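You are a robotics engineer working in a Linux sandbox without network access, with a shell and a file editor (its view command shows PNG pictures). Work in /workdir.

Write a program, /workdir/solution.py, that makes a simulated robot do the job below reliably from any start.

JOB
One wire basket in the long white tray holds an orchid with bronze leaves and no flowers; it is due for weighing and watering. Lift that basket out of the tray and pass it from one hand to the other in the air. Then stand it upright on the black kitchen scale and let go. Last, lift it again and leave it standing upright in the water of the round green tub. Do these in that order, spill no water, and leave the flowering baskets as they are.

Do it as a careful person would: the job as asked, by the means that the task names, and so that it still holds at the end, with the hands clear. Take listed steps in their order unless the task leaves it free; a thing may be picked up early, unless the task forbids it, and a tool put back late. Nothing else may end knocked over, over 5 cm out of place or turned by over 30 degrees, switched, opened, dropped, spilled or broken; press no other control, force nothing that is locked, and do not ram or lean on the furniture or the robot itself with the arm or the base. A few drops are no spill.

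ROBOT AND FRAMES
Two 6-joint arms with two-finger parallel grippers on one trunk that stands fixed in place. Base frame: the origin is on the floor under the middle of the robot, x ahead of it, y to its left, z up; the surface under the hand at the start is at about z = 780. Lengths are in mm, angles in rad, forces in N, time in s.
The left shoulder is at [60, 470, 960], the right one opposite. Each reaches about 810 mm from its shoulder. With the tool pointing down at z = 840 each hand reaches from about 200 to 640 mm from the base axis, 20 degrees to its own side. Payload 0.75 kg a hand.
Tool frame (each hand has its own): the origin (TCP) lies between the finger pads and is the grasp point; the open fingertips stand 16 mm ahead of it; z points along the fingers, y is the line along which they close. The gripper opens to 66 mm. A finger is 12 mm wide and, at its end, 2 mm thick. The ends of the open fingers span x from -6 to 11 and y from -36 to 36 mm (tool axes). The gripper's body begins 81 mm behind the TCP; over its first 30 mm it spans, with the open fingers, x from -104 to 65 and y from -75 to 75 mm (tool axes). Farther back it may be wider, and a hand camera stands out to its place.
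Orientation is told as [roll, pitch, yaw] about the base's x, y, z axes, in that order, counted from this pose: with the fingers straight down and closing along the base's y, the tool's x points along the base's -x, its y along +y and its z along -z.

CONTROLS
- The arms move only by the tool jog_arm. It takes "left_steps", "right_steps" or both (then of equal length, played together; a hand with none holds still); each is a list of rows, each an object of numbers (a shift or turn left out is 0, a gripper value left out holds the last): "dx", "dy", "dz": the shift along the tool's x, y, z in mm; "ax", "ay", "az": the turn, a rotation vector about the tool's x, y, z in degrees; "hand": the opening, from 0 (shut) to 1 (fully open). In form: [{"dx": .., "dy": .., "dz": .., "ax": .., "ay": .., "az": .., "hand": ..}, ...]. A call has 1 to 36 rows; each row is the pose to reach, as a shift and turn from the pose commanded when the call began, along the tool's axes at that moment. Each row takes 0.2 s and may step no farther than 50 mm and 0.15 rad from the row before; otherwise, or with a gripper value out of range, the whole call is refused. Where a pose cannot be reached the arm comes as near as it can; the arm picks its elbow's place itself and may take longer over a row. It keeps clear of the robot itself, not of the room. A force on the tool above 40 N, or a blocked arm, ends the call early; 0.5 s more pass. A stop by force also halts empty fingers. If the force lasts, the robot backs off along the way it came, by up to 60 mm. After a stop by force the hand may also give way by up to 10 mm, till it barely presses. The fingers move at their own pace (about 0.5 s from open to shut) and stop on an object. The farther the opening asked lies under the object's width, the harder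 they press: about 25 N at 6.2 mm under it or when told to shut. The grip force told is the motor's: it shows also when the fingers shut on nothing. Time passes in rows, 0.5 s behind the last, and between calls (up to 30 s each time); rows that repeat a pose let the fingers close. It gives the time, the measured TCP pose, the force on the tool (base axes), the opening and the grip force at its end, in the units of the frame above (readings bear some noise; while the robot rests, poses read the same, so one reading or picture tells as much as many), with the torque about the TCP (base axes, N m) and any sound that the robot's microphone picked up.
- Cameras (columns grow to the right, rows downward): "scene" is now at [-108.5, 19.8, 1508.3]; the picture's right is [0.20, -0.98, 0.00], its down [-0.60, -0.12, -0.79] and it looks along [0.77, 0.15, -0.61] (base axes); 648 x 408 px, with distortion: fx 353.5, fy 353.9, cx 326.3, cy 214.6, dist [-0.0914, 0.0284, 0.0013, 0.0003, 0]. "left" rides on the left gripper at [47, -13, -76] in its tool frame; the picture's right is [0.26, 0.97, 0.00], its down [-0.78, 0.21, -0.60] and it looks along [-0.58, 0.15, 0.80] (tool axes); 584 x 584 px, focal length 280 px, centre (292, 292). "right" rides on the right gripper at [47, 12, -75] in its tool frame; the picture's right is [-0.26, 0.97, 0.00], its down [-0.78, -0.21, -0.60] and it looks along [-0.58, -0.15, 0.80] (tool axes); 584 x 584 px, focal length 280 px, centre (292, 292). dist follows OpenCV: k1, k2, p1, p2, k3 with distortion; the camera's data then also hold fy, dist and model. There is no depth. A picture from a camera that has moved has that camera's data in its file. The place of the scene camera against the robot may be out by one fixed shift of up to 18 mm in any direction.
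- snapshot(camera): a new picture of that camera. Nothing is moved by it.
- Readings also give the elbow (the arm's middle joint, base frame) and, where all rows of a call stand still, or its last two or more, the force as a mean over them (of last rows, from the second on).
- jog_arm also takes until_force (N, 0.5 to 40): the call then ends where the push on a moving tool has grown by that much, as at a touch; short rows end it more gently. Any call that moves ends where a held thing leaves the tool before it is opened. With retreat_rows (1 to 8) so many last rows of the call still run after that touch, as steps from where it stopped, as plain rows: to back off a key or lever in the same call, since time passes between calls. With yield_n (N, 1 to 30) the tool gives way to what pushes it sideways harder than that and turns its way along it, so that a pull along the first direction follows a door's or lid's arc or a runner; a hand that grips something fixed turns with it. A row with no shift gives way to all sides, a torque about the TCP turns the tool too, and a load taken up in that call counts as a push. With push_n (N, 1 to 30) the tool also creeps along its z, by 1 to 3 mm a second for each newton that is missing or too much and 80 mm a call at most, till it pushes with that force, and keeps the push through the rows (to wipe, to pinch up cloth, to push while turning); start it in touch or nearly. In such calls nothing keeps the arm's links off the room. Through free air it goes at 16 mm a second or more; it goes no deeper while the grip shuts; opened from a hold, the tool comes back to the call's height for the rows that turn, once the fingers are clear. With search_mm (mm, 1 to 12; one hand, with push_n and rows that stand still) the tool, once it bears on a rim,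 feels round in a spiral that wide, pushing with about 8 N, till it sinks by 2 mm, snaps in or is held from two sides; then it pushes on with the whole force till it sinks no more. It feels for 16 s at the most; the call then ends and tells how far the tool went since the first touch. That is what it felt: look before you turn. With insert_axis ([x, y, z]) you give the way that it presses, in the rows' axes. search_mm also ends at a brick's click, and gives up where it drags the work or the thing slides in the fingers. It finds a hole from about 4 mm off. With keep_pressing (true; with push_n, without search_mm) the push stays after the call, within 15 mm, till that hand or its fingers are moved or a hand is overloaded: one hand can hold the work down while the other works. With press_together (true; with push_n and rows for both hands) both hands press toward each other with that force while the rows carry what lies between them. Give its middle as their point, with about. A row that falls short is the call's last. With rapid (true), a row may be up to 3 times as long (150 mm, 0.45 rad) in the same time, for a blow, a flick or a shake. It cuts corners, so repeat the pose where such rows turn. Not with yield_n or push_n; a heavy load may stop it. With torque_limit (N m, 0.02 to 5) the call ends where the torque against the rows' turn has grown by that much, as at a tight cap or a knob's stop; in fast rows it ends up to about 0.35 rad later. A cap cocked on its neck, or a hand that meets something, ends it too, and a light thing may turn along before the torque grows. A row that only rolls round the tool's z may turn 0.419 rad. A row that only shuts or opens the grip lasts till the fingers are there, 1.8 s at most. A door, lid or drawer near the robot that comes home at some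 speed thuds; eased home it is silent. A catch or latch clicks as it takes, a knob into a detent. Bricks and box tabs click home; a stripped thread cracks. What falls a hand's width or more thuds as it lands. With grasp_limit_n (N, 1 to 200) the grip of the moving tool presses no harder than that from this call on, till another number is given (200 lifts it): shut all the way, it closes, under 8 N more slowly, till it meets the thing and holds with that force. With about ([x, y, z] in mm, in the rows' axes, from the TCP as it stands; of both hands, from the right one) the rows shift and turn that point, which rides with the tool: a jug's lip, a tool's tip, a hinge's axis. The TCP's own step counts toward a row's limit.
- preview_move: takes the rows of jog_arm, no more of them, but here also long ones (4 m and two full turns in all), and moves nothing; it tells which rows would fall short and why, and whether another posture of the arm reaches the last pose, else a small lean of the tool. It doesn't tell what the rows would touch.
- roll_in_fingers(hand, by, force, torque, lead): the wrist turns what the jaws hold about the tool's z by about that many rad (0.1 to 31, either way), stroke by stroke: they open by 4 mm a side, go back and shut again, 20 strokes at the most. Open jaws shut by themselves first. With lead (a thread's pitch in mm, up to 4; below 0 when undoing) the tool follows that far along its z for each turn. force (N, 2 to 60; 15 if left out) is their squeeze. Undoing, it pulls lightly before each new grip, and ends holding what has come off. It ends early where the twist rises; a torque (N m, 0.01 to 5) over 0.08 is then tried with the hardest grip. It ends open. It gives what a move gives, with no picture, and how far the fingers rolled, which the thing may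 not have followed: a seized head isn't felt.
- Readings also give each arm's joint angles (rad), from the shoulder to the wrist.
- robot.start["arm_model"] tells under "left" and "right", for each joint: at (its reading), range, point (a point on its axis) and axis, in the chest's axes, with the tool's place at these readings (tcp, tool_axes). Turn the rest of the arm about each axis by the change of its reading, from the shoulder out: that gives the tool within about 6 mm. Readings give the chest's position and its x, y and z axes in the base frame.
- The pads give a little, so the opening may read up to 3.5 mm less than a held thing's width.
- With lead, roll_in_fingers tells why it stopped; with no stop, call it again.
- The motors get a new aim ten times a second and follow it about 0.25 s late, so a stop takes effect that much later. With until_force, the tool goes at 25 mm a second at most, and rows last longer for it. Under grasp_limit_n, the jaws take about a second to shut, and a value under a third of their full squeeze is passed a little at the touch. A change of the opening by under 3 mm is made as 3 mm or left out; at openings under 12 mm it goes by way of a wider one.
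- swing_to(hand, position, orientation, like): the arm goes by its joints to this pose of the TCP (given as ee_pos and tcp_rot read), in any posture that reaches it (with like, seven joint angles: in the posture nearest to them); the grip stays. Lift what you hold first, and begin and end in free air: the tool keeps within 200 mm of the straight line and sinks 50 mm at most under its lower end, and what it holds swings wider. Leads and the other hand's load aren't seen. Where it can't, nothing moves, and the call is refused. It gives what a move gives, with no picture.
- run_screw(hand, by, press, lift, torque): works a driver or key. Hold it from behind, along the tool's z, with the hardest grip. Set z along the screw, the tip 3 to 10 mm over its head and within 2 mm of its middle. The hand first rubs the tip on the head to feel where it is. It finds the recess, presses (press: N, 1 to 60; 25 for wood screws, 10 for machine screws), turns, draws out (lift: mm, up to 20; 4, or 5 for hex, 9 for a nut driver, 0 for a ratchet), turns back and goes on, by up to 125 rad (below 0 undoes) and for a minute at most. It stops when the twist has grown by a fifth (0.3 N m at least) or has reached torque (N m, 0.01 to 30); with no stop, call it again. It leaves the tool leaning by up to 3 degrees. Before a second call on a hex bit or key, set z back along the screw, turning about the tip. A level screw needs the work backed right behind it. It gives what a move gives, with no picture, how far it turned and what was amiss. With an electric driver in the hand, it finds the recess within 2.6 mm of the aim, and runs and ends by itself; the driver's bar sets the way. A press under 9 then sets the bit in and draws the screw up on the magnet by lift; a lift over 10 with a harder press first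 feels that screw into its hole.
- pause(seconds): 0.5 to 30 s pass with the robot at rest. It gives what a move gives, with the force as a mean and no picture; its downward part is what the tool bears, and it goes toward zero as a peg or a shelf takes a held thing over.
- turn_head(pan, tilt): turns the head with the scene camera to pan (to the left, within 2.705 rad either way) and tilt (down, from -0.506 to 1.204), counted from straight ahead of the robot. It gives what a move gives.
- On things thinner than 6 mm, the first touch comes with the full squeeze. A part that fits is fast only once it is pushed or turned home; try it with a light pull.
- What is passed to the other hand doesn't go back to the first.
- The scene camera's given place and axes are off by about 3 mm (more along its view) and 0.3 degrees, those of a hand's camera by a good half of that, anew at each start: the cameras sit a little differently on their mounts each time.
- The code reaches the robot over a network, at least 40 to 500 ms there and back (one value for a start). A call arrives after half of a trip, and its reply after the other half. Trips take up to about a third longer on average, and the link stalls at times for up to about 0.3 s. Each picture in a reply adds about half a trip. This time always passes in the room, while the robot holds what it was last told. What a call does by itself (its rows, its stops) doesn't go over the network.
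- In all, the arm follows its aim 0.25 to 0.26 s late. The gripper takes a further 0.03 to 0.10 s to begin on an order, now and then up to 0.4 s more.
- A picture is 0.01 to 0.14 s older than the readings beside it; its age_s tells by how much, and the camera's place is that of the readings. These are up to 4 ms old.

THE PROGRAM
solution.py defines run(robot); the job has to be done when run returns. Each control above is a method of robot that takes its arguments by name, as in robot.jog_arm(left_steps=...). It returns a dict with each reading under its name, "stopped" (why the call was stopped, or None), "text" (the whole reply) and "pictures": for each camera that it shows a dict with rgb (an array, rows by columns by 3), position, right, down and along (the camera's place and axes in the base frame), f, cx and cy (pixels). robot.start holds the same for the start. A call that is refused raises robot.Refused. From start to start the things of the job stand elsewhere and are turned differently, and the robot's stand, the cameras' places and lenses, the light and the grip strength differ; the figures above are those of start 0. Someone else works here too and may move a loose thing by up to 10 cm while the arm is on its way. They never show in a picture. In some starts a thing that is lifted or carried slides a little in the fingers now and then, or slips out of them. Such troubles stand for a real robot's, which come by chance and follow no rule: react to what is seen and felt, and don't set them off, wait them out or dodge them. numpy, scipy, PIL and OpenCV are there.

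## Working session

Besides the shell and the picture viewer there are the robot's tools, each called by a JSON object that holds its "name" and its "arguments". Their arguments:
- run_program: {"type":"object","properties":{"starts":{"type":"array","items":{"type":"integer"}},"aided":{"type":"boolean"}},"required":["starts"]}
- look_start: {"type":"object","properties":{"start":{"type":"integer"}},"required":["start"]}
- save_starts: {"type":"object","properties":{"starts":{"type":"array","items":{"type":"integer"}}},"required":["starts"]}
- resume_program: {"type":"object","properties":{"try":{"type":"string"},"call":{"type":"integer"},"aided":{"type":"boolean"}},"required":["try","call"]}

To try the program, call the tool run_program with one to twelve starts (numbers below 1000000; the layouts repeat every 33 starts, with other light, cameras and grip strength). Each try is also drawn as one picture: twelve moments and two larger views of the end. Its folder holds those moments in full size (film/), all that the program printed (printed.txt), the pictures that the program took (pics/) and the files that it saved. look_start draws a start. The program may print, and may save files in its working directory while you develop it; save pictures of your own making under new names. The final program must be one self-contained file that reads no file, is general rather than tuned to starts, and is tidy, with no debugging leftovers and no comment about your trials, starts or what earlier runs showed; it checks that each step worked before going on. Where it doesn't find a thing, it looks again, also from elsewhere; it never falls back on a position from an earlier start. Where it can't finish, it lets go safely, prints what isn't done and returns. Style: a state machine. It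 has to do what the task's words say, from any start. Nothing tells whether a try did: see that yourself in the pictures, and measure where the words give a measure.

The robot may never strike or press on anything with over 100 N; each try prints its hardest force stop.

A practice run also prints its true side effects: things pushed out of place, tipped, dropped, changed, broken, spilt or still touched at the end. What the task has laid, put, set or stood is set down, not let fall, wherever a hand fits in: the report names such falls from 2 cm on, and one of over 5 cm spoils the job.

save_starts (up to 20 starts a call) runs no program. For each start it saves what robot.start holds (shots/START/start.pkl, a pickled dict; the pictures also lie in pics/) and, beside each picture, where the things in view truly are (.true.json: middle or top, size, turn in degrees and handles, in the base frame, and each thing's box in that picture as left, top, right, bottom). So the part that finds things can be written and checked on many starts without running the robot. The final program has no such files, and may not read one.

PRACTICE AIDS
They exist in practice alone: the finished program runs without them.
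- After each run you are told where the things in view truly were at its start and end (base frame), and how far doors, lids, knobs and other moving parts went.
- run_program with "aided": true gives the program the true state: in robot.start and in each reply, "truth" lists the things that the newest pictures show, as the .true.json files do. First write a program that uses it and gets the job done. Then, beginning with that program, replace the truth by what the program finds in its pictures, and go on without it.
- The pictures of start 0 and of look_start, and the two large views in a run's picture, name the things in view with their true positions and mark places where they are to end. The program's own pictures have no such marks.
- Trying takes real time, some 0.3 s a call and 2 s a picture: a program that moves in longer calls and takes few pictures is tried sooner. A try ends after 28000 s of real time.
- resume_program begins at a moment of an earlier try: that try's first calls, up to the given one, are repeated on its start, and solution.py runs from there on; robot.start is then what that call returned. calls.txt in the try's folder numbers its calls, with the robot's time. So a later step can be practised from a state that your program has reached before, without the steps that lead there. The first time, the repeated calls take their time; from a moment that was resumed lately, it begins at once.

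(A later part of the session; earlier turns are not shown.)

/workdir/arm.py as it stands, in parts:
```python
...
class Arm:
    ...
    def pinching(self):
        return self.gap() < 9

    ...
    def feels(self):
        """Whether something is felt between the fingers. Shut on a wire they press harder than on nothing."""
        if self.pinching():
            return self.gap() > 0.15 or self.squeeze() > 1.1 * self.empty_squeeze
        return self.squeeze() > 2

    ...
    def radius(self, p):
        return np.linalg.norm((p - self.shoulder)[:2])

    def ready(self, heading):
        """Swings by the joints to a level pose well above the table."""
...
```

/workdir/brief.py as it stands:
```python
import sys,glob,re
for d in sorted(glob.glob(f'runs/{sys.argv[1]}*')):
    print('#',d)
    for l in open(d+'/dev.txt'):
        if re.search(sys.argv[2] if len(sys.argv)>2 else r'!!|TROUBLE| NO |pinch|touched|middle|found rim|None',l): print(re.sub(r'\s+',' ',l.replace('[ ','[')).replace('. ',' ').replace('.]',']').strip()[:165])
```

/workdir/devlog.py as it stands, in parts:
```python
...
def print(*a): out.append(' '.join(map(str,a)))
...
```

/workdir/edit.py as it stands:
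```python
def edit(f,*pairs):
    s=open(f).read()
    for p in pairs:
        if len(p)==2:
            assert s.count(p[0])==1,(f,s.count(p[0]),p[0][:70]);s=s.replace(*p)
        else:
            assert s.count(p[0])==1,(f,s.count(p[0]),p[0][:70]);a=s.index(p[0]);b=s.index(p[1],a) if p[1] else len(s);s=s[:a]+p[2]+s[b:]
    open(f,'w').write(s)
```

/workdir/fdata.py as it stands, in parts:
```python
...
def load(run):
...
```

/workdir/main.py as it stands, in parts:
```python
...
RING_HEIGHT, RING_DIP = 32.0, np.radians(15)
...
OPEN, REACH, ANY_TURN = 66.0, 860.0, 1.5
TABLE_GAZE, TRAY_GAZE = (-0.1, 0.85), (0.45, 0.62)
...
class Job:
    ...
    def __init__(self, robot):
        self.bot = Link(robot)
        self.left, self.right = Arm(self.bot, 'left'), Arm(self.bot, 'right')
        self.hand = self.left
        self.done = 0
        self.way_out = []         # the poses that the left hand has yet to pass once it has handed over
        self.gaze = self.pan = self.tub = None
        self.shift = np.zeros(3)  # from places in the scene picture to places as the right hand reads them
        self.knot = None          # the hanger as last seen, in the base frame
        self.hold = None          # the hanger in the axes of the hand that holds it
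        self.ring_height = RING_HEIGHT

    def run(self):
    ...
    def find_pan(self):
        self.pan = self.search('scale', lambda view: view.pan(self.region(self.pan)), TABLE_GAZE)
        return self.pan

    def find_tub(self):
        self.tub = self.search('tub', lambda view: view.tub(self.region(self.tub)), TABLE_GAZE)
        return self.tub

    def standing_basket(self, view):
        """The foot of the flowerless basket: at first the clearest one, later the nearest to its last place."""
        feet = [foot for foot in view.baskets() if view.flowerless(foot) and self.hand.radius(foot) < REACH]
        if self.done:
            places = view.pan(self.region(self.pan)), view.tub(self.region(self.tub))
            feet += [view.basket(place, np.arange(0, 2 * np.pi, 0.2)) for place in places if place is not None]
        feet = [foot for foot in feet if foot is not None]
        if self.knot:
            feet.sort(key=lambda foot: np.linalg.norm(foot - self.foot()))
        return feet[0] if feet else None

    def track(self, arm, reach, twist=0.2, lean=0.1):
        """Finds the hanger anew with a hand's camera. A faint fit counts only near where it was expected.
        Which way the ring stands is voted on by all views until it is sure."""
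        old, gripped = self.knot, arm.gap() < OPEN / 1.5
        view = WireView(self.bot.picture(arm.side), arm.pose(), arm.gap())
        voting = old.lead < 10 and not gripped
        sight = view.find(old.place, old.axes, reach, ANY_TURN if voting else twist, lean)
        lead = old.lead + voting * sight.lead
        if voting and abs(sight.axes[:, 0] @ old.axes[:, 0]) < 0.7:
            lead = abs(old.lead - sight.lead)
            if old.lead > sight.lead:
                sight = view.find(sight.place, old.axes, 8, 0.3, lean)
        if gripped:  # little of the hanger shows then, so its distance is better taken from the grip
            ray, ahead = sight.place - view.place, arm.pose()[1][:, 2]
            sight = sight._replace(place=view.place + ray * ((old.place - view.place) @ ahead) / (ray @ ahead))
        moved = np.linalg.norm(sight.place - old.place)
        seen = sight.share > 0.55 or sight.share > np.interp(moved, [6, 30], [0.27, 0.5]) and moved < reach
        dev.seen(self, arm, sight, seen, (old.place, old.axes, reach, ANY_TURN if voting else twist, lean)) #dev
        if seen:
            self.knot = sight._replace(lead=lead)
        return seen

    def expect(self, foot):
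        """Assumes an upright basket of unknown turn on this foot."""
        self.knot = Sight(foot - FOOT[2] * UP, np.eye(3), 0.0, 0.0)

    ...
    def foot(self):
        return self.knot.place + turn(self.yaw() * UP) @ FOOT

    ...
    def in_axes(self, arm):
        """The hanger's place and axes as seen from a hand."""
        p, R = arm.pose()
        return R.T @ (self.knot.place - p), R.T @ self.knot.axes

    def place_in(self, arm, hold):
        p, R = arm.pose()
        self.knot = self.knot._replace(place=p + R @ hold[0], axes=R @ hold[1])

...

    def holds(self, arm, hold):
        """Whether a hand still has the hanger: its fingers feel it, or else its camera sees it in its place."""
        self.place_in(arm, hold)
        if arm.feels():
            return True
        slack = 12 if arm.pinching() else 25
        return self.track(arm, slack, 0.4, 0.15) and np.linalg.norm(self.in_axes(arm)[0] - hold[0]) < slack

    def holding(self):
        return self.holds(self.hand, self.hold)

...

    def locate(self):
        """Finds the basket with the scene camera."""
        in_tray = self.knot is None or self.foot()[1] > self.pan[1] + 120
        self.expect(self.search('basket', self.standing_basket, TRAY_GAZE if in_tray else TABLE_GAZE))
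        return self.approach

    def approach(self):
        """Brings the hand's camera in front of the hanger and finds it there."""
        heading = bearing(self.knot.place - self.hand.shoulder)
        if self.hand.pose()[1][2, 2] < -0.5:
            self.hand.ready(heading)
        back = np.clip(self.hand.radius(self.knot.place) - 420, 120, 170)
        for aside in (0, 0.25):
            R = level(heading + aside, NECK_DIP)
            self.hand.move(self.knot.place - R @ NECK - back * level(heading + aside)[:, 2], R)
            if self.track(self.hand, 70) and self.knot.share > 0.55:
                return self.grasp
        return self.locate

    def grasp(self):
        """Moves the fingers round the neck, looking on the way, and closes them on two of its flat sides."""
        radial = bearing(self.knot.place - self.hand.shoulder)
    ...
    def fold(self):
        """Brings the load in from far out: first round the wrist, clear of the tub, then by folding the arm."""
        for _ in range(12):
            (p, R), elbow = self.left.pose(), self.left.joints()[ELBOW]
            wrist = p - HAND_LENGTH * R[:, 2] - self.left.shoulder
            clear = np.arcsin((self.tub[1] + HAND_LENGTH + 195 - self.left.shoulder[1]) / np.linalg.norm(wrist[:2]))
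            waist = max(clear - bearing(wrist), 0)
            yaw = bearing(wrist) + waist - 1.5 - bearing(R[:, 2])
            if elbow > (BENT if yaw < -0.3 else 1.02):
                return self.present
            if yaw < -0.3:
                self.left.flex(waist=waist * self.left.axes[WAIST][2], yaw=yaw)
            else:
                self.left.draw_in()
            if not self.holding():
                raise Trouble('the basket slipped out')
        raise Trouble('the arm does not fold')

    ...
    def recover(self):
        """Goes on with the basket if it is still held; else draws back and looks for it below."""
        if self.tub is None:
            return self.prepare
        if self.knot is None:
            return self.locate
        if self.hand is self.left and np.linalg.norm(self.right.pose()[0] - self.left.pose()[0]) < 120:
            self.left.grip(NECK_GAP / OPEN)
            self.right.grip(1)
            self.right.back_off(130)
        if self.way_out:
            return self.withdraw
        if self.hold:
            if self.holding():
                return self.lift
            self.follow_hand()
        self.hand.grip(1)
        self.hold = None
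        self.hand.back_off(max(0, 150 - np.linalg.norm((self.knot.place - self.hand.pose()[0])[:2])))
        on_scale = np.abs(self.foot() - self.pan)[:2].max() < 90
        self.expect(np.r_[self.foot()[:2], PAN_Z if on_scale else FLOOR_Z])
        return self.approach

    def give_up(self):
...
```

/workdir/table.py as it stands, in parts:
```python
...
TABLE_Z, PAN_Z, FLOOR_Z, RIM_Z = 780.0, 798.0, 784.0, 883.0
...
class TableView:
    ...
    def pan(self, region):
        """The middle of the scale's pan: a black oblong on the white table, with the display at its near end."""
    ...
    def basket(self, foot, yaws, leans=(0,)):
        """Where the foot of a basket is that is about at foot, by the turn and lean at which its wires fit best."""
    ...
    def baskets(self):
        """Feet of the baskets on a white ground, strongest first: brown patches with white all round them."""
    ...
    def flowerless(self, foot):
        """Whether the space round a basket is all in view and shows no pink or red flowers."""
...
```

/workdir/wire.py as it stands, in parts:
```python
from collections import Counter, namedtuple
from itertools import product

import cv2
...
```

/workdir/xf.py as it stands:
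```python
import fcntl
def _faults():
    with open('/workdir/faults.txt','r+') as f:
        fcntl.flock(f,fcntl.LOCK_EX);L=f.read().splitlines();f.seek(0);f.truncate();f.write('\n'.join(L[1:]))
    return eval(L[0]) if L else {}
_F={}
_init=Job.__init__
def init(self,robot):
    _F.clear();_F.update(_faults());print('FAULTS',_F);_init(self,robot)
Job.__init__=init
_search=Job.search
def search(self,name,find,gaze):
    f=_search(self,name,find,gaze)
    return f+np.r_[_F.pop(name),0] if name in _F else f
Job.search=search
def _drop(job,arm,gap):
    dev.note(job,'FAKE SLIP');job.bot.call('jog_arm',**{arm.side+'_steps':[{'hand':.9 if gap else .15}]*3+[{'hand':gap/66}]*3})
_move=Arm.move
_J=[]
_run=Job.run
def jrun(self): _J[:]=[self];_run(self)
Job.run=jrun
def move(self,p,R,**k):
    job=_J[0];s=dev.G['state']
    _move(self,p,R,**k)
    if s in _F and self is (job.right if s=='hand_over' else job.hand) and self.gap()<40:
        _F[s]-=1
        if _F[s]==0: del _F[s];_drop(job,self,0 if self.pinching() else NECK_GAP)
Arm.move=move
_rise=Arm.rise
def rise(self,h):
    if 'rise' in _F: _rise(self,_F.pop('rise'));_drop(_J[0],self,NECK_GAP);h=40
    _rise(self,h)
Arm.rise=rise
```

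```bash
cd /workdir; python3 brief.py 020_start42 . | head -75 | tail -48; python3 brief.py 020_start45 . | tail -32
```

```text
[9] R ok 0.58 20 [304.7 70.4 1075 ] d3 tool [13.3 1.2 76.9] yaw -107 up [6.7 0.2] head 80 gap 65.9 TRUE [311 82 1074] yaw -98 tilt 5 foot 845
[10] R ok 0.52 15 [304.9 70.1 1072.5] d3 tool [23.2 4 37.2] yaw -97 up [7.7 1.7] head 80 gap 65.9 TRUE [311 82 1073] yaw -98 tilt 5 foot 844
[11] R ok 0.52 11 [305.3 73.8 1070.4] d4 tool [35 4.4 7.5] yaw -97 up [7.3 -1.7] head 80 gap 65.9 TRUE [311 81 1072] yaw -98 tilt 5 foot 843
[12] R ok 0.46 9 [305.4 73.6 1069.9] d1 tool [30.8 3.5 4.1] yaw -98 up [7.1 -2.6] head 80 gap 65.9 TRUE [311 81 1072] yaw -98 tilt 5 foot 843
== hand_over t=89 call 42 gaps 19.9 2.3 N 9.2 33.0
[13] R ok 0.48 12 [308.6 74.1 1071.3] d2 tool [31.4 2.5 3.9] yaw -90 up [2.1 0.4] head 80 gap 2.1 TRUE [314 81 1074] yaw -89 tilt 0 foot 851
pinch [31.6 0 3.9] now [31.4 2.5 3.9] gap 2.1 rose 1
== withdraw t=92 call 45 gaps 30.0 2.1 N 0.2 32.9
== weigh t=103 call 48 gaps 65.9 2.1 N 0.2 33.1
[14] found rim [320 87.3 855.9] 0.14 err [-4 1.3] TRUE [315 81 1081] yaw -89 tilt 1 foot 858
FAKE SLIP
[15] R ok 0.32 4 [304.2 78.2 1087.1] d8 tool [33.6 -7.3 3.9] yaw -115 up [-1.4 -0.4] head 80 gap 0.0 TRUE [314 329 29] yaw 206 tilt 101 foot -46
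[16] found scale [375.5 25 798 ] 0.72 err [-2.5 5 ] TRUE [314 329 29] yaw 206 tilt 101 foot -46
[17] R ok 0.28 3 [341.3 36.7 1089.5] d1 tool [32.9 -0.6 3.9] yaw -70 up [-2.6 3.7] head 78 gap 0.0 TRUE [314 329 29] yaw 206 tilt 101 foot -46
[18] R NO 0.34 5 [372.3 7.7 1068.6] d15 tool [44.4 -7.3 3.9] yaw -114 up [3.1 -2.7] head 77 gap 0.0 TRUE [314 329 29] yaw 206 tilt 101 foot -46
TROUBLE the basket slipped out
== recover t=126 call 59 gaps 65.9 0.0 N 0.1 25.7
[19] R NO 0.32 5 [377.6 6.9 1070.2] d17 tool [42.6 -12.6 3.9] yaw -81 up [2.4 -4.3] head 77 gap 0.0 TRUE [314 329 29] yaw 206 tilt 101 foot -46
== approach t=135 call 62 gaps 65.9 65.7 N 0.1 0.1
[20] R ok 0.58 2 [561.8 128.7 983 ] d222 tool [90.5 -94.3 330 ] yaw 49 up [2.8 -4 ] head 57 gap 65.7 TRUE [314 329 29] yaw 206 tilt 101 foot -46
== grasp t=139 call 64 gaps 65.9 65.7 N 0.1 0.1
[21] R NO 0.33 1 [580.2 183.5 990.3] d58 tool [-1.4 18.5 144.3] yaw 58 up [-2.8 -1 ] head 56 gap 65.7 TRUE [314 329 29] yaw 206 tilt 101 foot -46
TROUBLE the hanger is no longer where it was
== recover t=146 call 66 gaps 65.9 65.7 N 0.1 0.2
== approach t=153 call 68 gaps 65.9 65.7 N 0.0 0.1
[22] R NO 0.53 1 [640.7 204.3 975.3] d118 tool [60.6 -19 262 ] yaw -78 up [5.2 -0.4] head 50 gap 65.7 TRUE [314 329 29] yaw 206 tilt 101 foot -46
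[23] R ok 0.60 0 [680 205.4 981.5] d149 tool [69 -85.9 268.2] yaw 50 up [3 -3] head 65 gap 65.7 TRUE [314 329 29] yaw 206 tilt 101 foot -46
== grasp t=160 call 72 gaps 65.9 65.7 N 0.1 0.2
TROUBLE the right hand cannot reach [622 142 970]
== recover t=160 call 72 gaps 65.9 65.7 N 0.1 0.2
== approach t=164 call 73 gaps 65.9 65.7 N 0.0 0.0
[24] R ok 0.60 1 [766.1 326.1 982.5] d153 tool [58.6 7.9 300 ] yaw -40 up [6.5 -5.5] head 48 gap 65.7 TRUE [314 329 29] yaw 206 tilt 101 foot -46
== grasp t=167 call 75 gaps 65.9 65.7 N 0.1 0.0
TROUBLE the right hand cannot reach [709 262 971]
== recover t=167 call 75 gaps 65.9 65.7 N 0.1 0.0
== approach t=172 call 76 gaps 65.9 65.7 N 0.1 0.1
TROUBLE the right hand cannot reach [666 218 995]
== recover t=172 call 76 gaps 65.9 65.7 N 0.1 0.1
== approach t=174 call 77 gaps 65.9 65.7 N 0.1 0.1
TROUBLE the right hand cannot reach [664 225 995]
== recover t=174 call 77 gaps 65.9 65.7 N 0.1 0.1
== approach t=175 call 78 gaps 65.9 65.7 N 0.0 0.1
TROUBLE the right hand cannot reach [661 233 995]
== recover t=175 call 78 gaps 65.9 65.7 N 0.0 0.1
== approach t=177 call 79 gaps 65.9 65.7 N 0.0 0.0
TROUBLE the right hand cannot reach [659 241 995]
== recover t=177 call 79 gaps 65.9 65.7 N 0.0 0.0
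== give_up t=178 call 80 gaps 65.9 65.7 N 0.0 0.0
[16] found scale [480.5 22.5 798 ] 0.67 err [2.5 2.5] TRUE [479 16 1086] yaw -101 tilt 3 foot 859
touched True at -6.5 shift [-7.5 -2.5 0 ] 7 6 6 7 5 5 6 6 6 0 0
[17] R ok 0.57 22 [452.9 11.9 1011.8] d14 tool [15.8 10.5 103.6] yaw -96 up [-1 0.8] head 70 gap 66.0 TRUE [473 12 1021] yaw -98 tilt 0 foot 798
[18] found scale [483 22.5 798 ] 0.74 err [5 2.5] TRUE [473 12 1021] yaw -98 tilt 0 foot 798
[19] found rim [484.1 14.2 798 ] 0.15 err [3.1 0.2] TRUE [473 12 1021] yaw -98 tilt 0 foot 798
== grasp t=147 call 77 gaps 65.5 66.0 N 0.0 0.1
[20] R ok 0.85 42 [456.6 21.3 1020.5] d13 tool [3.5 9.1 95.3] yaw -96 up [-2.5 0.1] head 38 gap 66.0 TRUE [473 12 1021] yaw -98 tilt 0 foot 798
[21] R ok 0.88 42 [459 20.5 1019.6] d3 tool [-9 -3.1 34.5] yaw -96 up [-3.2 0.4] head 39 gap 66.0 TRUE [473 12 1021] yaw -98 tilt 0 foot 798
[22] R ok 0.69 29 [460.2 19.9 1019.5] d1 tool [-13.3 -0.8 -12.4] yaw -96 up [-2.6 0.9] head 39 gap 66.0 TRUE [473 12 1021] yaw -98 tilt 0 foot 798
== lift t=163 call 85 gaps 65.5 19.5 N 0.1 3.1
== soak t=168 call 87 gaps 65.5 19.5 N 0.0 3.2
FAKE SLIP
[23] R NO 0.19 1 [439.3 -148.2 1170.7] d26 tool [-27.7 20.2 -12.7] yaw -77 up [-2.3 0.4] head 40 gap 19.2 TRUE [438 -192 1105] yaw -95 tilt 6 foot 877
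TROUBLE the basket slipped out
== recover t=175 call 91 gaps 65.5 19.2 N 0.0 0.9
[24] R NO 0.20 2 [454.9 -162.7 1157.8] d1 tool [-14.3 -0.6 -12.7] yaw -109 up [-11.6 -6.5] head 40 gap 19.2 TRUE [438 -192 1105] yaw -95 tilt 6 foot 877
== approach t=182 call 94 gaps 65.5 65.8 N 0.1 0.1
[25] R ok 0.86 7 [424.5 -226.3 1002 ] d77 tool [ 7 -28.9 31.4] yaw -25 up [-1.4 0.6] head 38 gap 65.8 TRUE [436 -236 1003] yaw -27 tilt 0 foot 780
== grasp t=185 call 96 gaps 65.5 65.8 N 0.1 0.1
[26] R ok 0.86 6 [423.5 -225.2 1003.3] d2 tool [-2.4 1.1 85.5] yaw -25 up [-1.4 0.9] head 20 gap 65.8 TRUE [436 -236 1003] yaw -27 tilt 0 foot 780
[27] R ok 0.87 41 [424.4 -226.7 1001.8] d2 tool [-2.1 -2.1 32.3] yaw -25 up [-1.6 1 ] head 20 gap 65.8 TRUE [436 -236 1003] yaw -27 tilt 0 foot 780
[28] R ok 0.66 27 [425 -227.6 1000 ] d2 tool [-13.6 -1.4 -10.9] yaw -26 up [-1.5 0.6] head 20 gap 65.8 TRUE [436 -236 1003] yaw -27 tilt 0 foot 780
== lift t=200 call 103 gaps 65.5 20.8 N 0.1 10.2
== soak t=205 call 105 gaps 65.5 19.8 N 0.1 7.6
[29] found tub [587.5 -197.5 784 ] 0.56 0.55 TRUE [483 -214 1141] yaw -27 tilt 1 foot 917
[30] found tub [587.5 -197.5 784 ] 0.66 0.83 TRUE [585 -212 1140] yaw -27 tilt 1 foot 916
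touched True at -1.0 shift [-22.5 0 -9.2] 7 5 6 5 7 5 6 6 7 5 7 6 6 6 5 4 6 6 6 6 2 0
[31] R ok 0.82 39 [574.4 -204.7 1007.2] d3 tool [12.7 0.8 92.3] yaw -25 up [-1.2 1.2] head 19 gap 66.0 TRUE [587 -217 1007] yaw -28 tilt 0 foot 784
== finish t=248 call 140 gaps 65.5 66.0 N 0.0 0.1
[32] found tub [587.5 -197.5 784 ] 0.70 0.54 TRUE [587 -217 1007] yaw -28 tilt 0 foot 784
[33] found rim [585 -205.7 784 ] 0.11 err [-3 3.3] TRUE [587 -217 1007] yaw -28 tilt 0 foot 784
off the middle [-2.5 -8.2 0 ]
```

```bash
cd /workdir; cat > shares.py <<'E'
import sys,glob,pickle,numpy as np
sys.path.insert(0,'/workdir')
from collections import defaultdict
rows=defaultdict(list)
for f in sorted(sum((glob.glob(f'runs/{r}*/log.pkl') for r in sys.argv[1:]),[])):
    log,moves=pickle.load(open(f,'rb'))
    for i,l in enumerate(log):
        if 'fit' not in l: continue
        b=[t for t in l['truth'] or [] if t['name']=='bronze wing basket']
        d=np.linalg.norm(l['fit'][0]-l['prior'][0]);gap=l['r'][l['cam']+'_finger_gap']
        e=np.linalg.norm(l['fit'][0]-b[0]['handles'][0]) if b else 999
        rows[(l['tag'],l['cam'],'pinch' if gap<9 else 'neck' if gap<44 else 'open',l['prior'][2])].append((l['fit'][2],d,e,f.split('/')[1][:3]+'_'+f.split('start')[1].split('/')[0]+':%d'%i))
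for k,v in sorted(rows.items()):
    v.sort();print(k,len(v),'low:',' '.join('%.2f(d%.0f e%.0f %s)'%x for x in v[:3]),'| dmax',' '.join('%.0f'%x for x in sorted([x[1] for x in v])[-4:]))
E
python3 shares.py 015 018 019
```

```text
('approach', 'left', 'open', 70) 22 low: 0.56(d37 e20 019_34:31) 0.71(d40 e24 019_40:3) 0.82(d29 e37 015_16:3) | dmax 50 52 55 57
('approach', 'right', 'open', 70) 1 low: 0.86(d44 e28 018_41:17) | dmax 44
('fold', 'left', 'neck', 20) 1 low: 0.34(d2 e17 018_51:7) | dmax 2
('grasp', 'left', 'open', 35) 74 low: 0.43(d7 e14 019_34:34) 0.48(d4 e15 019_34:35) 0.57(d4 e27 015_19:6) | dmax 9 10 12 12
('grasp', 'right', 'open', 35) 67 low: 0.59(d1 e14 019_36:22) 0.59(d5 e17 018_19:22) 0.59(d6 e20 018_52:22) | dmax 25 25 25 29
('hand_over', 'right', 'pinch', 35) 20 low: 0.33(d4 e12 019_38:13) 0.40(d1 e8 019_40:13) 0.48(d1 e22 018_19:14) | dmax 2 3 4 7
('lift', 'left', 'neck', 20) 2 low: 0.20(d24 e96 019_34:29) 0.53(d16 e12 019_34:13) | dmax 16 24
('lift', 'right', 'pinch', 35) 2 low: 0.44(d6 e11 019_37:24) 0.48(d5 e13 019_37:19) | dmax 5 6
('present', 'left', 'neck', 15) 24 low: 0.40(d4 e18 015_18:7) 0.41(d1 e15 019_34:36) 0.42(d10 e12 015_17:7) | dmax 9 10 10 15
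('recover', 'left', 'neck', 20) 2 low: 0.16(d33 e98 019_34:30) 0.37(d10 e22 019_34:28) | dmax 10 33
('recover', 'right', 'pinch', 35) 3 low: 0.34(d32 e81 018_41:16) 0.43(d2 e15 019_37:23) 0.48(d1 e15 019_37:18) | dmax 1 2 32
('soak', 'right', 'open', 50) 19 low: 0.79(d17 e9 019_34:52) 0.79(d14 e26 019_36:24) 0.80(d31 e25 018_41:30) | dmax 17 18 30 31
('take', 'right', 'open', 10) 44 low: 0.37(d1 e19 019_33:16) 0.38(d0 e9 019_38:12) 0.39(d4 e34 015_16:12) | dmax 6 7 10 13
('take', 'right', 'open', 15) 22 low: 0.43(d3 e12 015_14:10) 0.44(d3 e12 019_34:39) 0.46(d3 e20 019_35:10) | dmax 3 4 5 7
('take', 'right', 'open', 25) 22 low: 0.47(d4 e14 019_34:38) 0.52(d2 e7 015_10:13) 0.52(d2 e10 015_17:9) | dmax 5 6 7 13
('take', 'right', 'open', 80) 23 low: 0.39(d163 e169 019_34:15) 0.45(d24 e13 019_34:37) 0.54(d31 e14 019_34:23) | dmax 54 55 70 163
('weigh', 'right', 'open', 50) 19 low: 0.55(d29 e14 019_34:45) 0.56(d9 e14 015_17:16) 0.59(d17 e33 019_36:16) | dmax 18 18 21 29
('weigh', 'right', 'pinch', 35) 7 low: 0.33(d19 e72 018_41:15) 0.36(d26 e17 019_37:17) 0.36(d23 e14 019_37:22) | dmax 5 19 23 26
```

```bash
cd /workdir; python3 - <<'E'
import json,glob
f=sorted(glob.glob('shots/0/**/*scene*.true.json',recursive=True))[0]
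d=json.load(open(f))
for t in (d if isinstance(d,list) else d.get('things',d)): print(str(t)[:330])
E
ls runs/018_start41 runs/018_start41/film | head -40; cat meet.py; python3 meet.py 019
```

```text
{'name': 'bronze wing basket', 'centre': [757.0, 221.0, 914.0], 'size': [104.0, 104.0, 259.0], 'yaw': 14.0, 'tilt': 0, 'foot_top_z': [784.0, 1043.0], 'handles': [[766.0, 220.0, 1007.0]], 'box': [302, 147, 335, 228]}
{'name': 'kitchen scale pan', 'top': [428.0, 20.0, 798.0], 'size': [146.0, 140.0], 'yaw': -90.0}
{'name': 'soak tub', 'top': [530.0, -200.0, 784.0], 'size': [126.0, 126.0], 'yaw': -90.0}
{'name': 'kitchen scale tare button', 'centre': [324.0, -35.0, 799.0], 'handles': [[324.0, -35.0, 801.0]], 'moves': 'slides', 'axis': [0.0, 0.0, -1.0], 'now': -0.0, 'shut_open': [0.0, 2.0], 'box': [386, 349, 395, 357]}
{'name': 'kitchen scale', 'centre': [410.0, 20.0, 789.0], 'size': [170.0, 220.0, 18.0], 'yaw': -90.0, 'tilt': 0, 'foot_top_z': [780.0, 798.0], 'box': [326, 279, 406, 366]}
{'name': 'soaking tub', 'centre': [530.0, -200.0, 831.0], 'size': [204.0, 199.0, 103.0], 'yaw': -90.0, 'tilt': 0, 'foot_top_z': [780.0, 883.0], 'box': [425, 251, 505, 324]}
{'name': 'feed meter key', 'centre': [580.0, 24.0, 797.0], 'handles': [[580.0, 24.0, 799.0]], 'moves': 'slides', 'axis': [0.0, 0.0, -1.0], 'now': -0.0, 'shut_open': [0.0, 2.0]}
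runs/018_start41:
calls.txt
dev.txt
film
film.png
log.pkl
pics
printed.txt
solution.py

runs/018_start41/film:
00_0s.png
01_7s.png
02_29s.png
03_53s.png
04_74s.png
05_91s.png
06_118s.png
07_135s.png
08_158s.png
09_176s.png
10_206s.png
11_228s.png
import sys,glob,pickle,numpy as np
np.set_printoptions(precision=0,suppress=True)
def th(t,n):
    for x in t or []:
        if x['name']==n: return x
for d in sorted(g for p in sys.argv[1:] for g in glob.glob(f'runs/{p}*')):
    log,moves=pickle.load(open(d+'/log.pkl','rb'))
    pan=[th(l['truth'],'kitchen scale pan') for l in log if th(l['truth'],'kitchen scale pan')][0]['top'];pan=np.array(pan)
    T=[l for l in log if l['tag']=='take']
    if not T: continue
    l=T[0];b=th(l['truth'],'bronze wing basket');r=l['r'];c=np.array(b['centre'])
    m=pan+np.clip([400,0,798]-pan,[-70,-30,0],[0,30,0])
    pin=[(m_[2]['right_finger_gap'],m_[2]['right_gripper_force']) for m_ in moves if m_[2]['right_finger_gap']<4]
    g=np.array(pin);e=g[:,0]<0.05
    print(d[5:],'pan',pan[:2],'off pan',(c-pan)[:2],'off meet',(c-m)[:2],'z',b['foot_top_z'][0],'L',np.degrees(r['left_joint angles'])[[3,5]],'R',np.degrees(T[4]['r']['right_joint angles'])[[3,5]],'gap %.1f..%.1f'%(g[:,0].min(),g[:,0].max()),'N0 %.1f min %.1f'%(g[0,1],g[:,1].min()))
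019_start33 pan [428.  20.] off pan [ -9. -10.] off meet [19. 10.] z 846.0 L [ 81. -78.] R [ 67. -62.] gap 2.2..2.9 N0 24.3 min 23.4
019_start34 pan [378.  70.] off pan [  5. -32.] off meet [ 5. -2.] z 836.0 L [ 94. -82.] R [ 83. -52.] gap 0.0..2.6 N0 33.5 min 25.7
019_start35 pan [378.  70.] off pan [  3. -33.] off meet [ 3. -3.] z 838.0 L [ 92. -82.] R [ 84. -52.] gap 2.0..2.0 N0 32.9 min 32.6
019_start36 pan [428.  20.] off pan [-31. -22.] off meet [-3. -2.] z 848.0 L [108. -49.] R [ 93. -38.] gap 2.1..2.1 N0 29.7 min 29.2
019_start37 pan [378.  70.] off pan [  4. -16.] off meet [ 4. 14.] z 846.0 L [120. -54.] R [ 85. -29.] gap 0.3..2.1 N0 30.2 min 29.5
019_start38 pan [378.  70.] off pan [ 10. -42.] off meet [ 10. -12.] z 849.0 L [ 92. -81.] R [ 78. -54.] gap 1.8..2.2 N0 20.1 min 19.5
019_start39 pan [378.  70.] off pan [ 15. -17.] off meet [15. 13.] z 855.0 L [119. -53.] R [ 83. -31.] gap 2.0..2.2 N0 29.1 min 28.7
019_start40 pan [378.  20.] off pan [-18. -34.] off meet [-18. -14.] z 840.0 L [ 88. -77.] R [ 92. -56.] gap 2.1..2.1 N0 33.1 min 32.6
```

```bash
cd /workdir; mkdir -p bak2; cp wire.py arm.py table.py main.py bak2/; python3 - <<'E'
from edit import edit
edit('wire.py',("from itertools import product\n","from contextlib import suppress\nfrom itertools import product\n"))
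edit('main.py',
("        self.ring_height = RING_HEIGHT\n","        self.vacant = []          # places where the hand's camera sought the basket in vain\n        self.ring_height = RING_HEIGHT\n"),
("    def standing_basket(self, view):","    def track(self",'''    def standing_basket(self, view):
        """The foot of the flowerless basket: at first the clearest one, later the nearest to its last place."""
        feet = [foot for foot in view.baskets() if view.flowerless(foot) and self.hand.radius(foot) < REACH]
        if self.done:
            feet += [view.basket(place, np.arange(0, 2 * np.pi, 0.2)) for place in (self.foot(), self.pan, self.tub)]
        feet = [self.grounded(foot) for foot in feet if foot is not None]
        if self.knot:
            feet.sort(key=lambda foot: np.linalg.norm(foot - self.foot()))
        return min(feet, key=lambda foot: sum(np.linalg.norm(foot - other) < 40 for other in self.vacant), default=None)

    def grounded(self, foot):
        """Where a foot comes to stand from this place."""
        return np.r_[foot[:2], PAN_Z if np.abs(foot - self.pan)[:2].max() < 90 else FLOOR_Z]

'''),
('''        """Finds the hanger anew with a hand's camera. A faint fit counts only near where it was expected.
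        Which way the ring stands is voted on by all views until it is sure."""''',
'''        """Finds the hanger anew with a hand's camera. A faint fit counts only near where it was expected, and a far
        one not at all: it may be another basket's. Which way the ring stands is voted on until it is sure."""'''),
("        seen = sight.share > 0.55 or sight.share > np.interp(moved, [6, 30], [0.27, 0.5]) and moved < reach\n",
 "        seen = moved < reach + 25 and sight.share > (np.interp(moved, [6, 30], [0.27, 0.5]) if moved < reach else 0.55)\n"),
("    def holds(self, arm, hold):","    def holding(self)",'''    def holds(self, arm, hold):
        """Whether a hand still has the hanger: its fingers feel it, or its camera sees it hang loosely in them."""
        self.place_in(arm, hold)
        if arm.feels() or arm.pinching():
            return arm.feels()
        return self.track(arm, 25, 0.4, 0.15) and np.linalg.norm(self.in_axes(arm)[0] - hold[0]) < 25

'''),
("    def locate(self):","    def approach(self)",'''    def locate(self):
        """Finds the basket with the scene camera. If it is hidden, the hand's camera will try its last place."""
        in_tray = self.knot is None or self.foot()[1] > self.pan[1] + 120
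        try:
            self.expect(self.search('basket', self.standing_basket, TRAY_GAZE if in_tray else TABLE_GAZE))
        except Trouble:
            if self.knot is None:
                raise
        return self.approach

'''),
('''                return self.grasp
        return self.locate
''','''                return self.grasp
        self.vacant.append(self.foot())
        self.hand.ready(heading)
        return self.locate
'''),
('''then by folding the arm."""
''','''then by folding the arm."""
        with suppress(Trouble):
            self.find_pan()
            self.find_tub()
'''),
('''        on_scale = np.abs(self.foot() - self.pan)[:2].max() < 90
        self.expect(np.r_[self.foot()[:2], PAN_Z if on_scale else FLOOR_Z])
        return self.approach
''','''        self.expect(self.grounded(self.foot()))
        return self.locate
'''),
)
E
python3 build.py; cat xf.py >> solution.py
cat > faults.txt <<'E'
{'basket':(0,100),'scale':(70,-70),'tub':(-70,-70),'hand_over':1}
{'basket':(-70,-70),'scale':(-70,70),'tub':(70,70),'weigh':1}
{'basket':(100,0),'hand_over':1,'weigh':2}
{'basket':(-100,0),'soak':2}
E
```

```text
1055 lines
```

{"name": "run_program", "arguments": {"starts": [43,46,47,48], "aided": true}}

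```text
start 43: the program ran to its end; ended at 220 s after 137 calls; force stops 0; side effects: none; picture: runs/021_start43/film.png
truly, at the start (base frame, mm): bronze wing basket middle [775.0, 349.0, 914.0], turned 98.0 degrees; kitchen scale pan top [378.0, 70.0, 798.0], turned -90.0 degrees; soak tub top [480.0, -150.0, 784.0], turned -90.0 degrees; soaking tub middle [480.0, -150.0, 831.0], turned -90.0 degrees; kitchen scale tare button middle [274.0, 15.0, 799.0], slid to -0.0 (shut 0.0, open 2.0); kitchen scale middle [360.0, 70.0, 789.0], turned -90.0 degrees; long orchid leaf middle [657.0, -244.0, 927.0], turned to -0.0 degrees (shut -60.0, open 70.0); long orchid leaf middle [689.0, -211.0, 938.0], turned to 0.0 degrees (shut -60.0, open 70.0); feed meter middle [530.0, 136.0, 788.0], turned -90.0 degrees; long orchid leaf middle [708.0, -230.0, 945.0], turned to 0.0 degrees (shut -60.0, open 70.0); long orchid leaf middle [725.0, -196.0, 938.0], turned to 0.0 degrees (shut -60.0, open 70.0); long orchid leaf middle [747.0, -139.0, 1049.0], turned to -0.0 degrees (shut -60.0, open 70.0); spiral notebook middle [380.0, -446.0, 787.0], turned -90.0 degrees; long orchid leaf middle [726.0, -239.0, 943.0], turned to 0.1 degrees (shut -60.0, open 70.0); lava stone middle [668.0, 717.0, 829.0], turned -105.0 degrees; long orchid leaf middle [779.0, -150.0, 1000.0], turned to 0.0 degrees (shut -60.0, open 70.0)
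truly, at the end (base frame, mm): bronze wing basket middle [492.0, -146.0, 913.0], turned 11.0 degrees; kitchen scale pan top [378.0, 70.0, 798.0], turned -90.0 degrees; soak tub top [480.0, -150.0, 784.0], turned -90.0 degrees; bronze wing label middle [499.0, -165.0, 929.0], turned to -19.1 degrees (shut -35.0, open 50.0); soaking tub middle [480.0, -150.0, 831.0], turned -90.0 degrees; bronze wing orchid middle [487.0, -148.0, 856.0], turned 12.0 degrees; long orchid leaf middle [657.0, -244.0, 927.0], turned to -0.0 degrees (shut -60.0, open 70.0); long orchid leaf middle [689.0, -211.0, 938.0], turned to 0.0 degrees (shut -60.0, open 70.0); long orchid leaf middle [708.0, -230.0, 945.0], turned to 0.0 degrees (shut -60.0, open 70.0); long orchid leaf middle [747.0, -139.0, 1049.0], turned to -0.0 degrees (shut -60.0, open 70.0); long orchid leaf middle [725.0, -196.0, 938.0], turned to 0.0 degrees (shut -60.0, open 70.0); long orchid leaf middle [726.0, -239.0, 943.0], turned to 0.1 degrees (shut -60.0, open 70.0); kitchen scale tare button middle [274.0, 15.0, 799.0], slid to -0.0 (shut 0.0, open 2.0); long orchid leaf middle [779.0, -150.0, 1000.0], turned to 0.0 degrees (shut -60.0, open 70.0); spiral notebook middle [380.0, -446.0, 787.0], turned -90.0 degrees; long orchid leaf middle [783.0, -129.0, 1003.0], turned to 0.0 degrees (shut -60.0, open 70.0)
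truly, parts that move: kitchen scale tare button slides from 0 (shut) to 2 (open) mm: -0 at the start, -0 to -0 on the way, -0 at the end; long orchid leaf turns from -60 (shut) to 70 (open) degrees: -0 at the start, -0 to -0 on the way, -0 at the end; long orchid leaf turns from -60 (shut) to 70 (open) degrees: 0 at the start, 0 to 0 on the way, 0 at the end; long orchid leaf turns from -60 (shut) to 70 (open) degrees: 0 at the start, 0 to 0 on the way, 0 at the end; long orchid leaf turns from -60 (shut) to 70 (open) degrees: 0 at the start, 0 to 0 on the way, 0 at the end; long orchid leaf turns from -60 (shut) to 70 (open) degrees: -0 at the start, -0 to -0 on the way, -0 at the end; long orchid leaf turns from -60 (shut) to 70 (open) degrees: 0.1 at the start, 0.1 to 0.1 on the way, 0.1 at the end; long orchid leaf turns from -60 (shut) to 70 (open) degrees: 0 at the start, 0 to 0 on the way, 0 at the end
FAULTS {'basket': (-100, 0), 'soak': 2}
soak: the basket slipped out
The basket has been passed, weighed and stands in the tub.

start 46: the program ran to its end; ended at 242 s after 156 calls; force stops 0; side effects: none; picture: runs/021_start46/film.png
truly, at the start (base frame, mm): bronze wing basket middle [751.0, 275.0, 914.0], turned 159.0 degrees; kitchen scale pan top [428.0, -30.0, 798.0], turned -90.0 degrees; soak tub top [530.0, -250.0, 784.0], turned -90.0 degrees; kitchen scale tare button middle [324.0, -85.0, 799.0], slid to -0.0 (shut 0.0, open 2.0); kitchen scale middle [410.0, -30.0, 789.0], turned -90.0 degrees; soaking tub middle [530.0, -250.0, 831.0], turned -90.0 degrees; feed meter key middle [580.0, -26.0, 797.0], slid to -0.0 (shut 0.0, open 2.0); feed meter middle [580.0, 36.0, 788.0], turned -90.0 degrees; long orchid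 leaf middle [707.0, -344.0, 927.0], turned to -0.0 degrees (shut -60.0, open 70.0)
truly, at the end (base frame, mm): bronze wing basket middle [554.0, -250.0, 913.0], turned 32.0 degrees; kitchen scale pan top [428.0, -30.0, 798.0], turned -90.0 degrees; soak tub top [530.0, -250.0, 784.0], turned -90.0 degrees; bronze wing label middle [562.0, -246.0, 927.0], turned to -3.7 degrees (shut -35.0, open 50.0); long orchid leaf middle [707.0, -344.0, 927.0], turned to -0.0 degrees (shut -60.0, open 70.0); soaking tub middle [530.0, -250.0, 831.0], turned -90.0 degrees; bronze wing orchid middle [548.0, -253.0, 856.0], turned 33.0 degrees; long orchid leaf middle [739.0, -311.0, 938.0], turned to 0.0 degrees (shut -60.0, open 70.0); long orchid leaf middle [758.0, -330.0, 945.0], turned to 0.0 degrees (shut -60.0, open 70.0); long orchid leaf middle [797.0, -239.0, 1049.0], turned to -0.0 degrees (shut -60.0, open 70.0); long orchid leaf middle [776.0, -339.0, 943.0], turned to 0.1 degrees (shut -60.0, open 70.0); long orchid leaf middle [775.0, -296.0, 938.0], turned to 0.0 degrees (shut -60.0, open 70.0); long orchid leaf middle [829.0, -250.0, 1000.0], turned to 0.0 degrees (shut -60.0, open 70.0); spiral notebook middle [430.0, -546.0, 787.0], turned -90.0 degrees; long orchid leaf middle [833.0, -229.0, 1003.0], turned to 0.0 degrees (shut -60.0, open 70.0); long orchid leaf middle [866.0, -287.0, 1083.0], turned to -0.0 degrees (shut -60.0, open 70.0)
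truly, parts that move: kitchen scale tare button slides from 0 (shut) to 2 (open) mm: -0 at the start, -0 to -0 on the way, -0 at the end; feed meter key slides from 0 (shut) to 2 (open) mm: -0 at the start, -0 to -0 on the way, -0 at the end; long orchid leaf turns from -60 (shut) to 70 (open) degrees: -0 at the start, -0 to -0 on the way, -0 at the end; long orchid leaf turns from -60 (shut) to 70 (open) degrees: -0 at the start, -0 to -0 on the way, -0 at the end; long orchid leaf turns from -60 (shut) to 70 (open) degrees: 0 at the start, 0 to 0 on the way, 0 at the end; long orchid leaf turns from -60 (shut) to 70 (open) degrees: 0 at the start, 0 to 0 on the way, 0 at the end; long orchid leaf turns from -60 (shut) to 70 (open) degrees: -0 at the start, -0 to -0 on the way, -0 at the end; long orchid leaf turns from -60 (shut) to 70 (open) degrees: 0 at the start, 0 to 0 on the way, 0 at the end
FAULTS {'basket': (100, 0), 'hand_over': 1, 'weigh': 2}
weigh: the basket slipped out
The basket has been passed, weighed and stands in the tub.

start 47: the program ran to its end; ended at 243 s after 153 calls; force stops 0; side effects: none; picture: runs/021_start47/film.png
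truly, at the start (base frame, mm): bronze wing basket middle [768.0, 288.0, 914.0], turned -95.0 degrees; kitchen scale pan top [428.0, 70.0, 798.0], turned -90.0 degrees; soak tub top [530.0, -150.0, 784.0], turned -90.0 degrees; kitchen scale tare button middle [324.0, 15.0, 799.0], slid to -0.0 (shut 0.0, open 2.0); soaking tub middle [530.0, -150.0, 831.0], turned -90.0 degrees; kitchen scale middle [410.0, 70.0, 789.0], turned -90.0 degrees; feed meter middle [580.0, 136.0, 788.0], turned -90.0 degrees; long orchid leaf middle [707.0, -244.0, 927.0], turned to -0.0 degrees (shut -60.0, open 70.0); long orchid leaf middle [739.0, -211.0, 938.0], turned to 0.0 degrees (shut -60.0, open 70.0); spiral notebook middle [430.0, -446.0, 787.0], turned -90.0 degrees; long orchid leaf middle [758.0, -230.0, 945.0], turned to 0.0 degrees (shut -60.0, open 70.0)
truly, at the end (base frame, mm): bronze wing basket middle [540.0, -149.0, 913.0], turned -141.0 degrees; kitchen scale pan top [428.0, 70.0, 798.0], turned -90.0 degrees; soak tub top [530.0, -150.0, 784.0], turned -90.0 degrees; bronze wing label middle [531.0, -152.0, 927.0], turned to -5.3 degrees (shut -35.0, open 50.0); soaking tub middle [530.0, -150.0, 831.0], turned -90.0 degrees; long orchid leaf middle [707.0, -244.0, 927.0], turned to -0.0 degrees (shut -60.0, open 70.0); bronze wing orchid middle [537.0, -151.0, 848.0], turned -140.0 degrees; long orchid leaf middle [739.0, -211.0, 938.0], turned to 0.0 degrees (shut -60.0, open 70.0); long orchid leaf middle [758.0, -230.0, 945.0], turned to 0.0 degrees (shut -60.0, open 70.0); long orchid leaf middle [797.0, -139.0, 1049.0], turned to -0.0 degrees (shut -60.0, open 70.0); long orchid leaf middle [776.0, -239.0, 943.0], turned to 0.1 degrees (shut -60.0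, open 70.0); long orchid leaf middle [775.0, -196.0, 938.0], turned to 0.0 degrees (shut -60.0, open 70.0); plant mister trigger middle [615.0, -546.0, 960.0], turned to -0.0 degrees (shut 0.0, open 20.0); spiral notebook middle [430.0, -446.0, 787.0], turned -90.0 degrees; long orchid leaf middle [829.0, -150.0, 1000.0], turned to 0.0 degrees (shut -60.0, open 70.0); kitchen scale tare button middle [324.0, 15.0, 799.0], slid to -0.0 (shut 0.0, open 2.0)
truly, parts that move: kitchen scale tare button slides from 0 (shut) to 2 (open) mm: -0 at the start, -0 to -0 on the way, -0 at the end; long orchid leaf turns from -60 (shut) to 70 (open) degrees: -0 at the start, -0 to -0 on the way, -0 at the end; long orchid leaf turns from -60 (shut) to 70 (open) degrees: 0 at the start, 0 to 0 on the way, 0 at the end; long orchid leaf turns from -60 (shut) to 70 (open) degrees: 0 at the start, 0 to 0 on the way, 0 at the end; plant mister trigger turns from 0 (shut) to 20 (open) degrees: -0 at the start, -0 to -0 on the way, -0 at the end; long orchid leaf turns from -60 (shut) to 70 (open) degrees: 0.1 at the start, 0.1 to 0.1 on the way, 0.1 at the end; long orchid leaf turns from -60 (shut) to 70 (open) degrees: 0 at the start, 0 to 0 on the way, 0 at the end; long orchid leaf turns from -60 (shut) to 70 (open) degrees: -0 at the start, -0 to -0 on the way, -0 at the end
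FAULTS {'basket': (-70, -70), 'scale': (-70, 70), 'tub': (70, 70), 'weigh': 1}
weigh: the basket slipped out
The basket has been passed, weighed and stands in the tub.

start 48: the program ran to its end; ended at 186 s after 120 calls; force stops 0; side effects: none; picture: runs/021_start48/film.png
truly, at the start (base frame, mm): bronze wing basket middle [739.0, 204.0, 914.0], turned -113.0 degrees; kitchen scale pan top [428.0, -30.0, 798.0], turned -90.0 degrees; soak tub top [530.0, -250.0, 784.0], turned -90.0 degrees; soaking tub middle [530.0, -250.0, 831.0], turned -90.0 degrees; kitchen scale tare button middle [324.0, -85.0, 799.0], slid to -0.0 (shut 0.0, open 2.0); long orchid leaf middle [707.0, -344.0, 927.0], turned to -0.0 degrees (shut -60.0, open 70.0); kitchen scale middle [410.0, -30.0, 789.0], turned -90.0 degrees; long orchid leaf middle [739.0, -311.0, 938.0], turned to 0.0 degrees (shut -60.0, open 70.0); long orchid leaf middle [758.0, -330.0, 945.0], turned to 0.0 degrees (shut -60.0, open 70.0); long orchid leaf middle [775.0, -296.0, 938.0], turned to 0.0 degrees (shut -60.0, open 70.0); long orchid leaf middle [776.0, -339.0, 943.0], turned to 0.1 degrees (shut -60.0, open 70.0); long orchid leaf middle [797.0, -239.0, 1049.0], turned to -0.0 degrees (shut -60.0, open 70.0); spiral notebook middle [430.0, -547.0, 787.0], turned -90.0 degrees; dead leaf middle [719.0, -353.0, 782.0], turned 25.0 degrees; feed meter middle [580.0, 35.0, 788.0], turned -90.0 degrees; long orchid leaf middle [829.0, -250.0, 1000.0], turned to 0.0 degrees (shut -60.0, open 70.0)
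truly, at the end (base frame, mm): bronze wing basket middle [544.0, -259.0, 913.0], turned -145.0 degrees; kitchen scale pan top [428.0, -30.0, 798.0], turned -90.0 degrees; soak tub top [530.0, -250.0, 784.0], turned -90.0 degrees; bronze wing label middle [538.0, -267.0, 927.0], turned to -0.8 degrees (shut -35.0, open 50.0); soaking tub middle [530.0, -250.0, 831.0], turned -90.0 degrees; long orchid leaf middle [707.0, -344.0, 927.0], turned to -0.0 degrees (shut -60.0, open 70.0); bronze wing orchid middle [541.0, -263.0, 848.0], turned -144.0 degrees; long orchid leaf middle [739.0, -311.0, 938.0], turned to 0.0 degrees (shut -60.0, open 70.0); long orchid leaf middle [758.0, -330.0, 945.0], turned to 0.0 degrees (shut -60.0, open 70.0); long orchid leaf middle [797.0, -239.0, 1049.0], turned to -0.0 degrees (shut -60.0, open 70.0); long orchid leaf middle [776.0, -339.0, 943.0], turned to 0.1 degrees (shut -60.0, open 70.0); spiral notebook middle [430.0, -547.0, 787.0], turned -90.0 degrees; long orchid leaf middle [775.0, -296.0, 938.0], turned to 0.0 degrees (shut -60.0, open 70.0); long orchid leaf middle [829.0, -250.0, 1000.0], turned to 0.0 degrees (shut -60.0, open 70.0); kitchen scale tare button middle [324.0, -85.0, 799.0], slid to -0.0 (shut 0.0, open 2.0); long orchid leaf middle [833.0, -229.0, 1003.0], turned to 0.0 degrees (shut -60.0, open 70.0)
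truly, parts that move: kitchen scale tare button slides from 0 (shut) to 2 (open) mm: -0 at the start, -0 to -0 on the way, -0 at the end; long orchid leaf turns from -60 (shut) to 70 (open) degrees: -0 at the start, -0 to -0 on the way, -0 at the end; long orchid leaf turns from -60 (shut) to 70 (open) degrees: 0 at the start, 0 to 0 on the way, 0 at the end; long orchid leaf turns from -60 (shut) to 70 (open) degrees: 0 at the start, 0 to 0 on the way, 0 at the end; long orchid leaf turns from -60 (shut) to 70 (open) degrees: 0 at the start, 0 to 0 on the way, 0 at the end; long orchid leaf turns from -60 (shut) to 70 (open) degrees: 0.1 at the start, 0.1 to 0.1 on the way, 0.1 at the end; long orchid leaf turns from -60 (shut) to 70 (open) degrees: -0 at the start, -0 to -0 on the way, -0 at the end; long orchid leaf turns from -60 (shut) to 70 (open) degrees: 0 at the start, 0 to 0 on the way, 0 at the end
FAULTS {'basket': (0, 100), 'scale': (70, -70), 'tub': (-70, -70), 'hand_over': 1}
lift: stopped in row 7 (right hand): the held thing left the tool; the commanded pose is now the measured one
The basket has been passed, weighed and stands in the tub.
```

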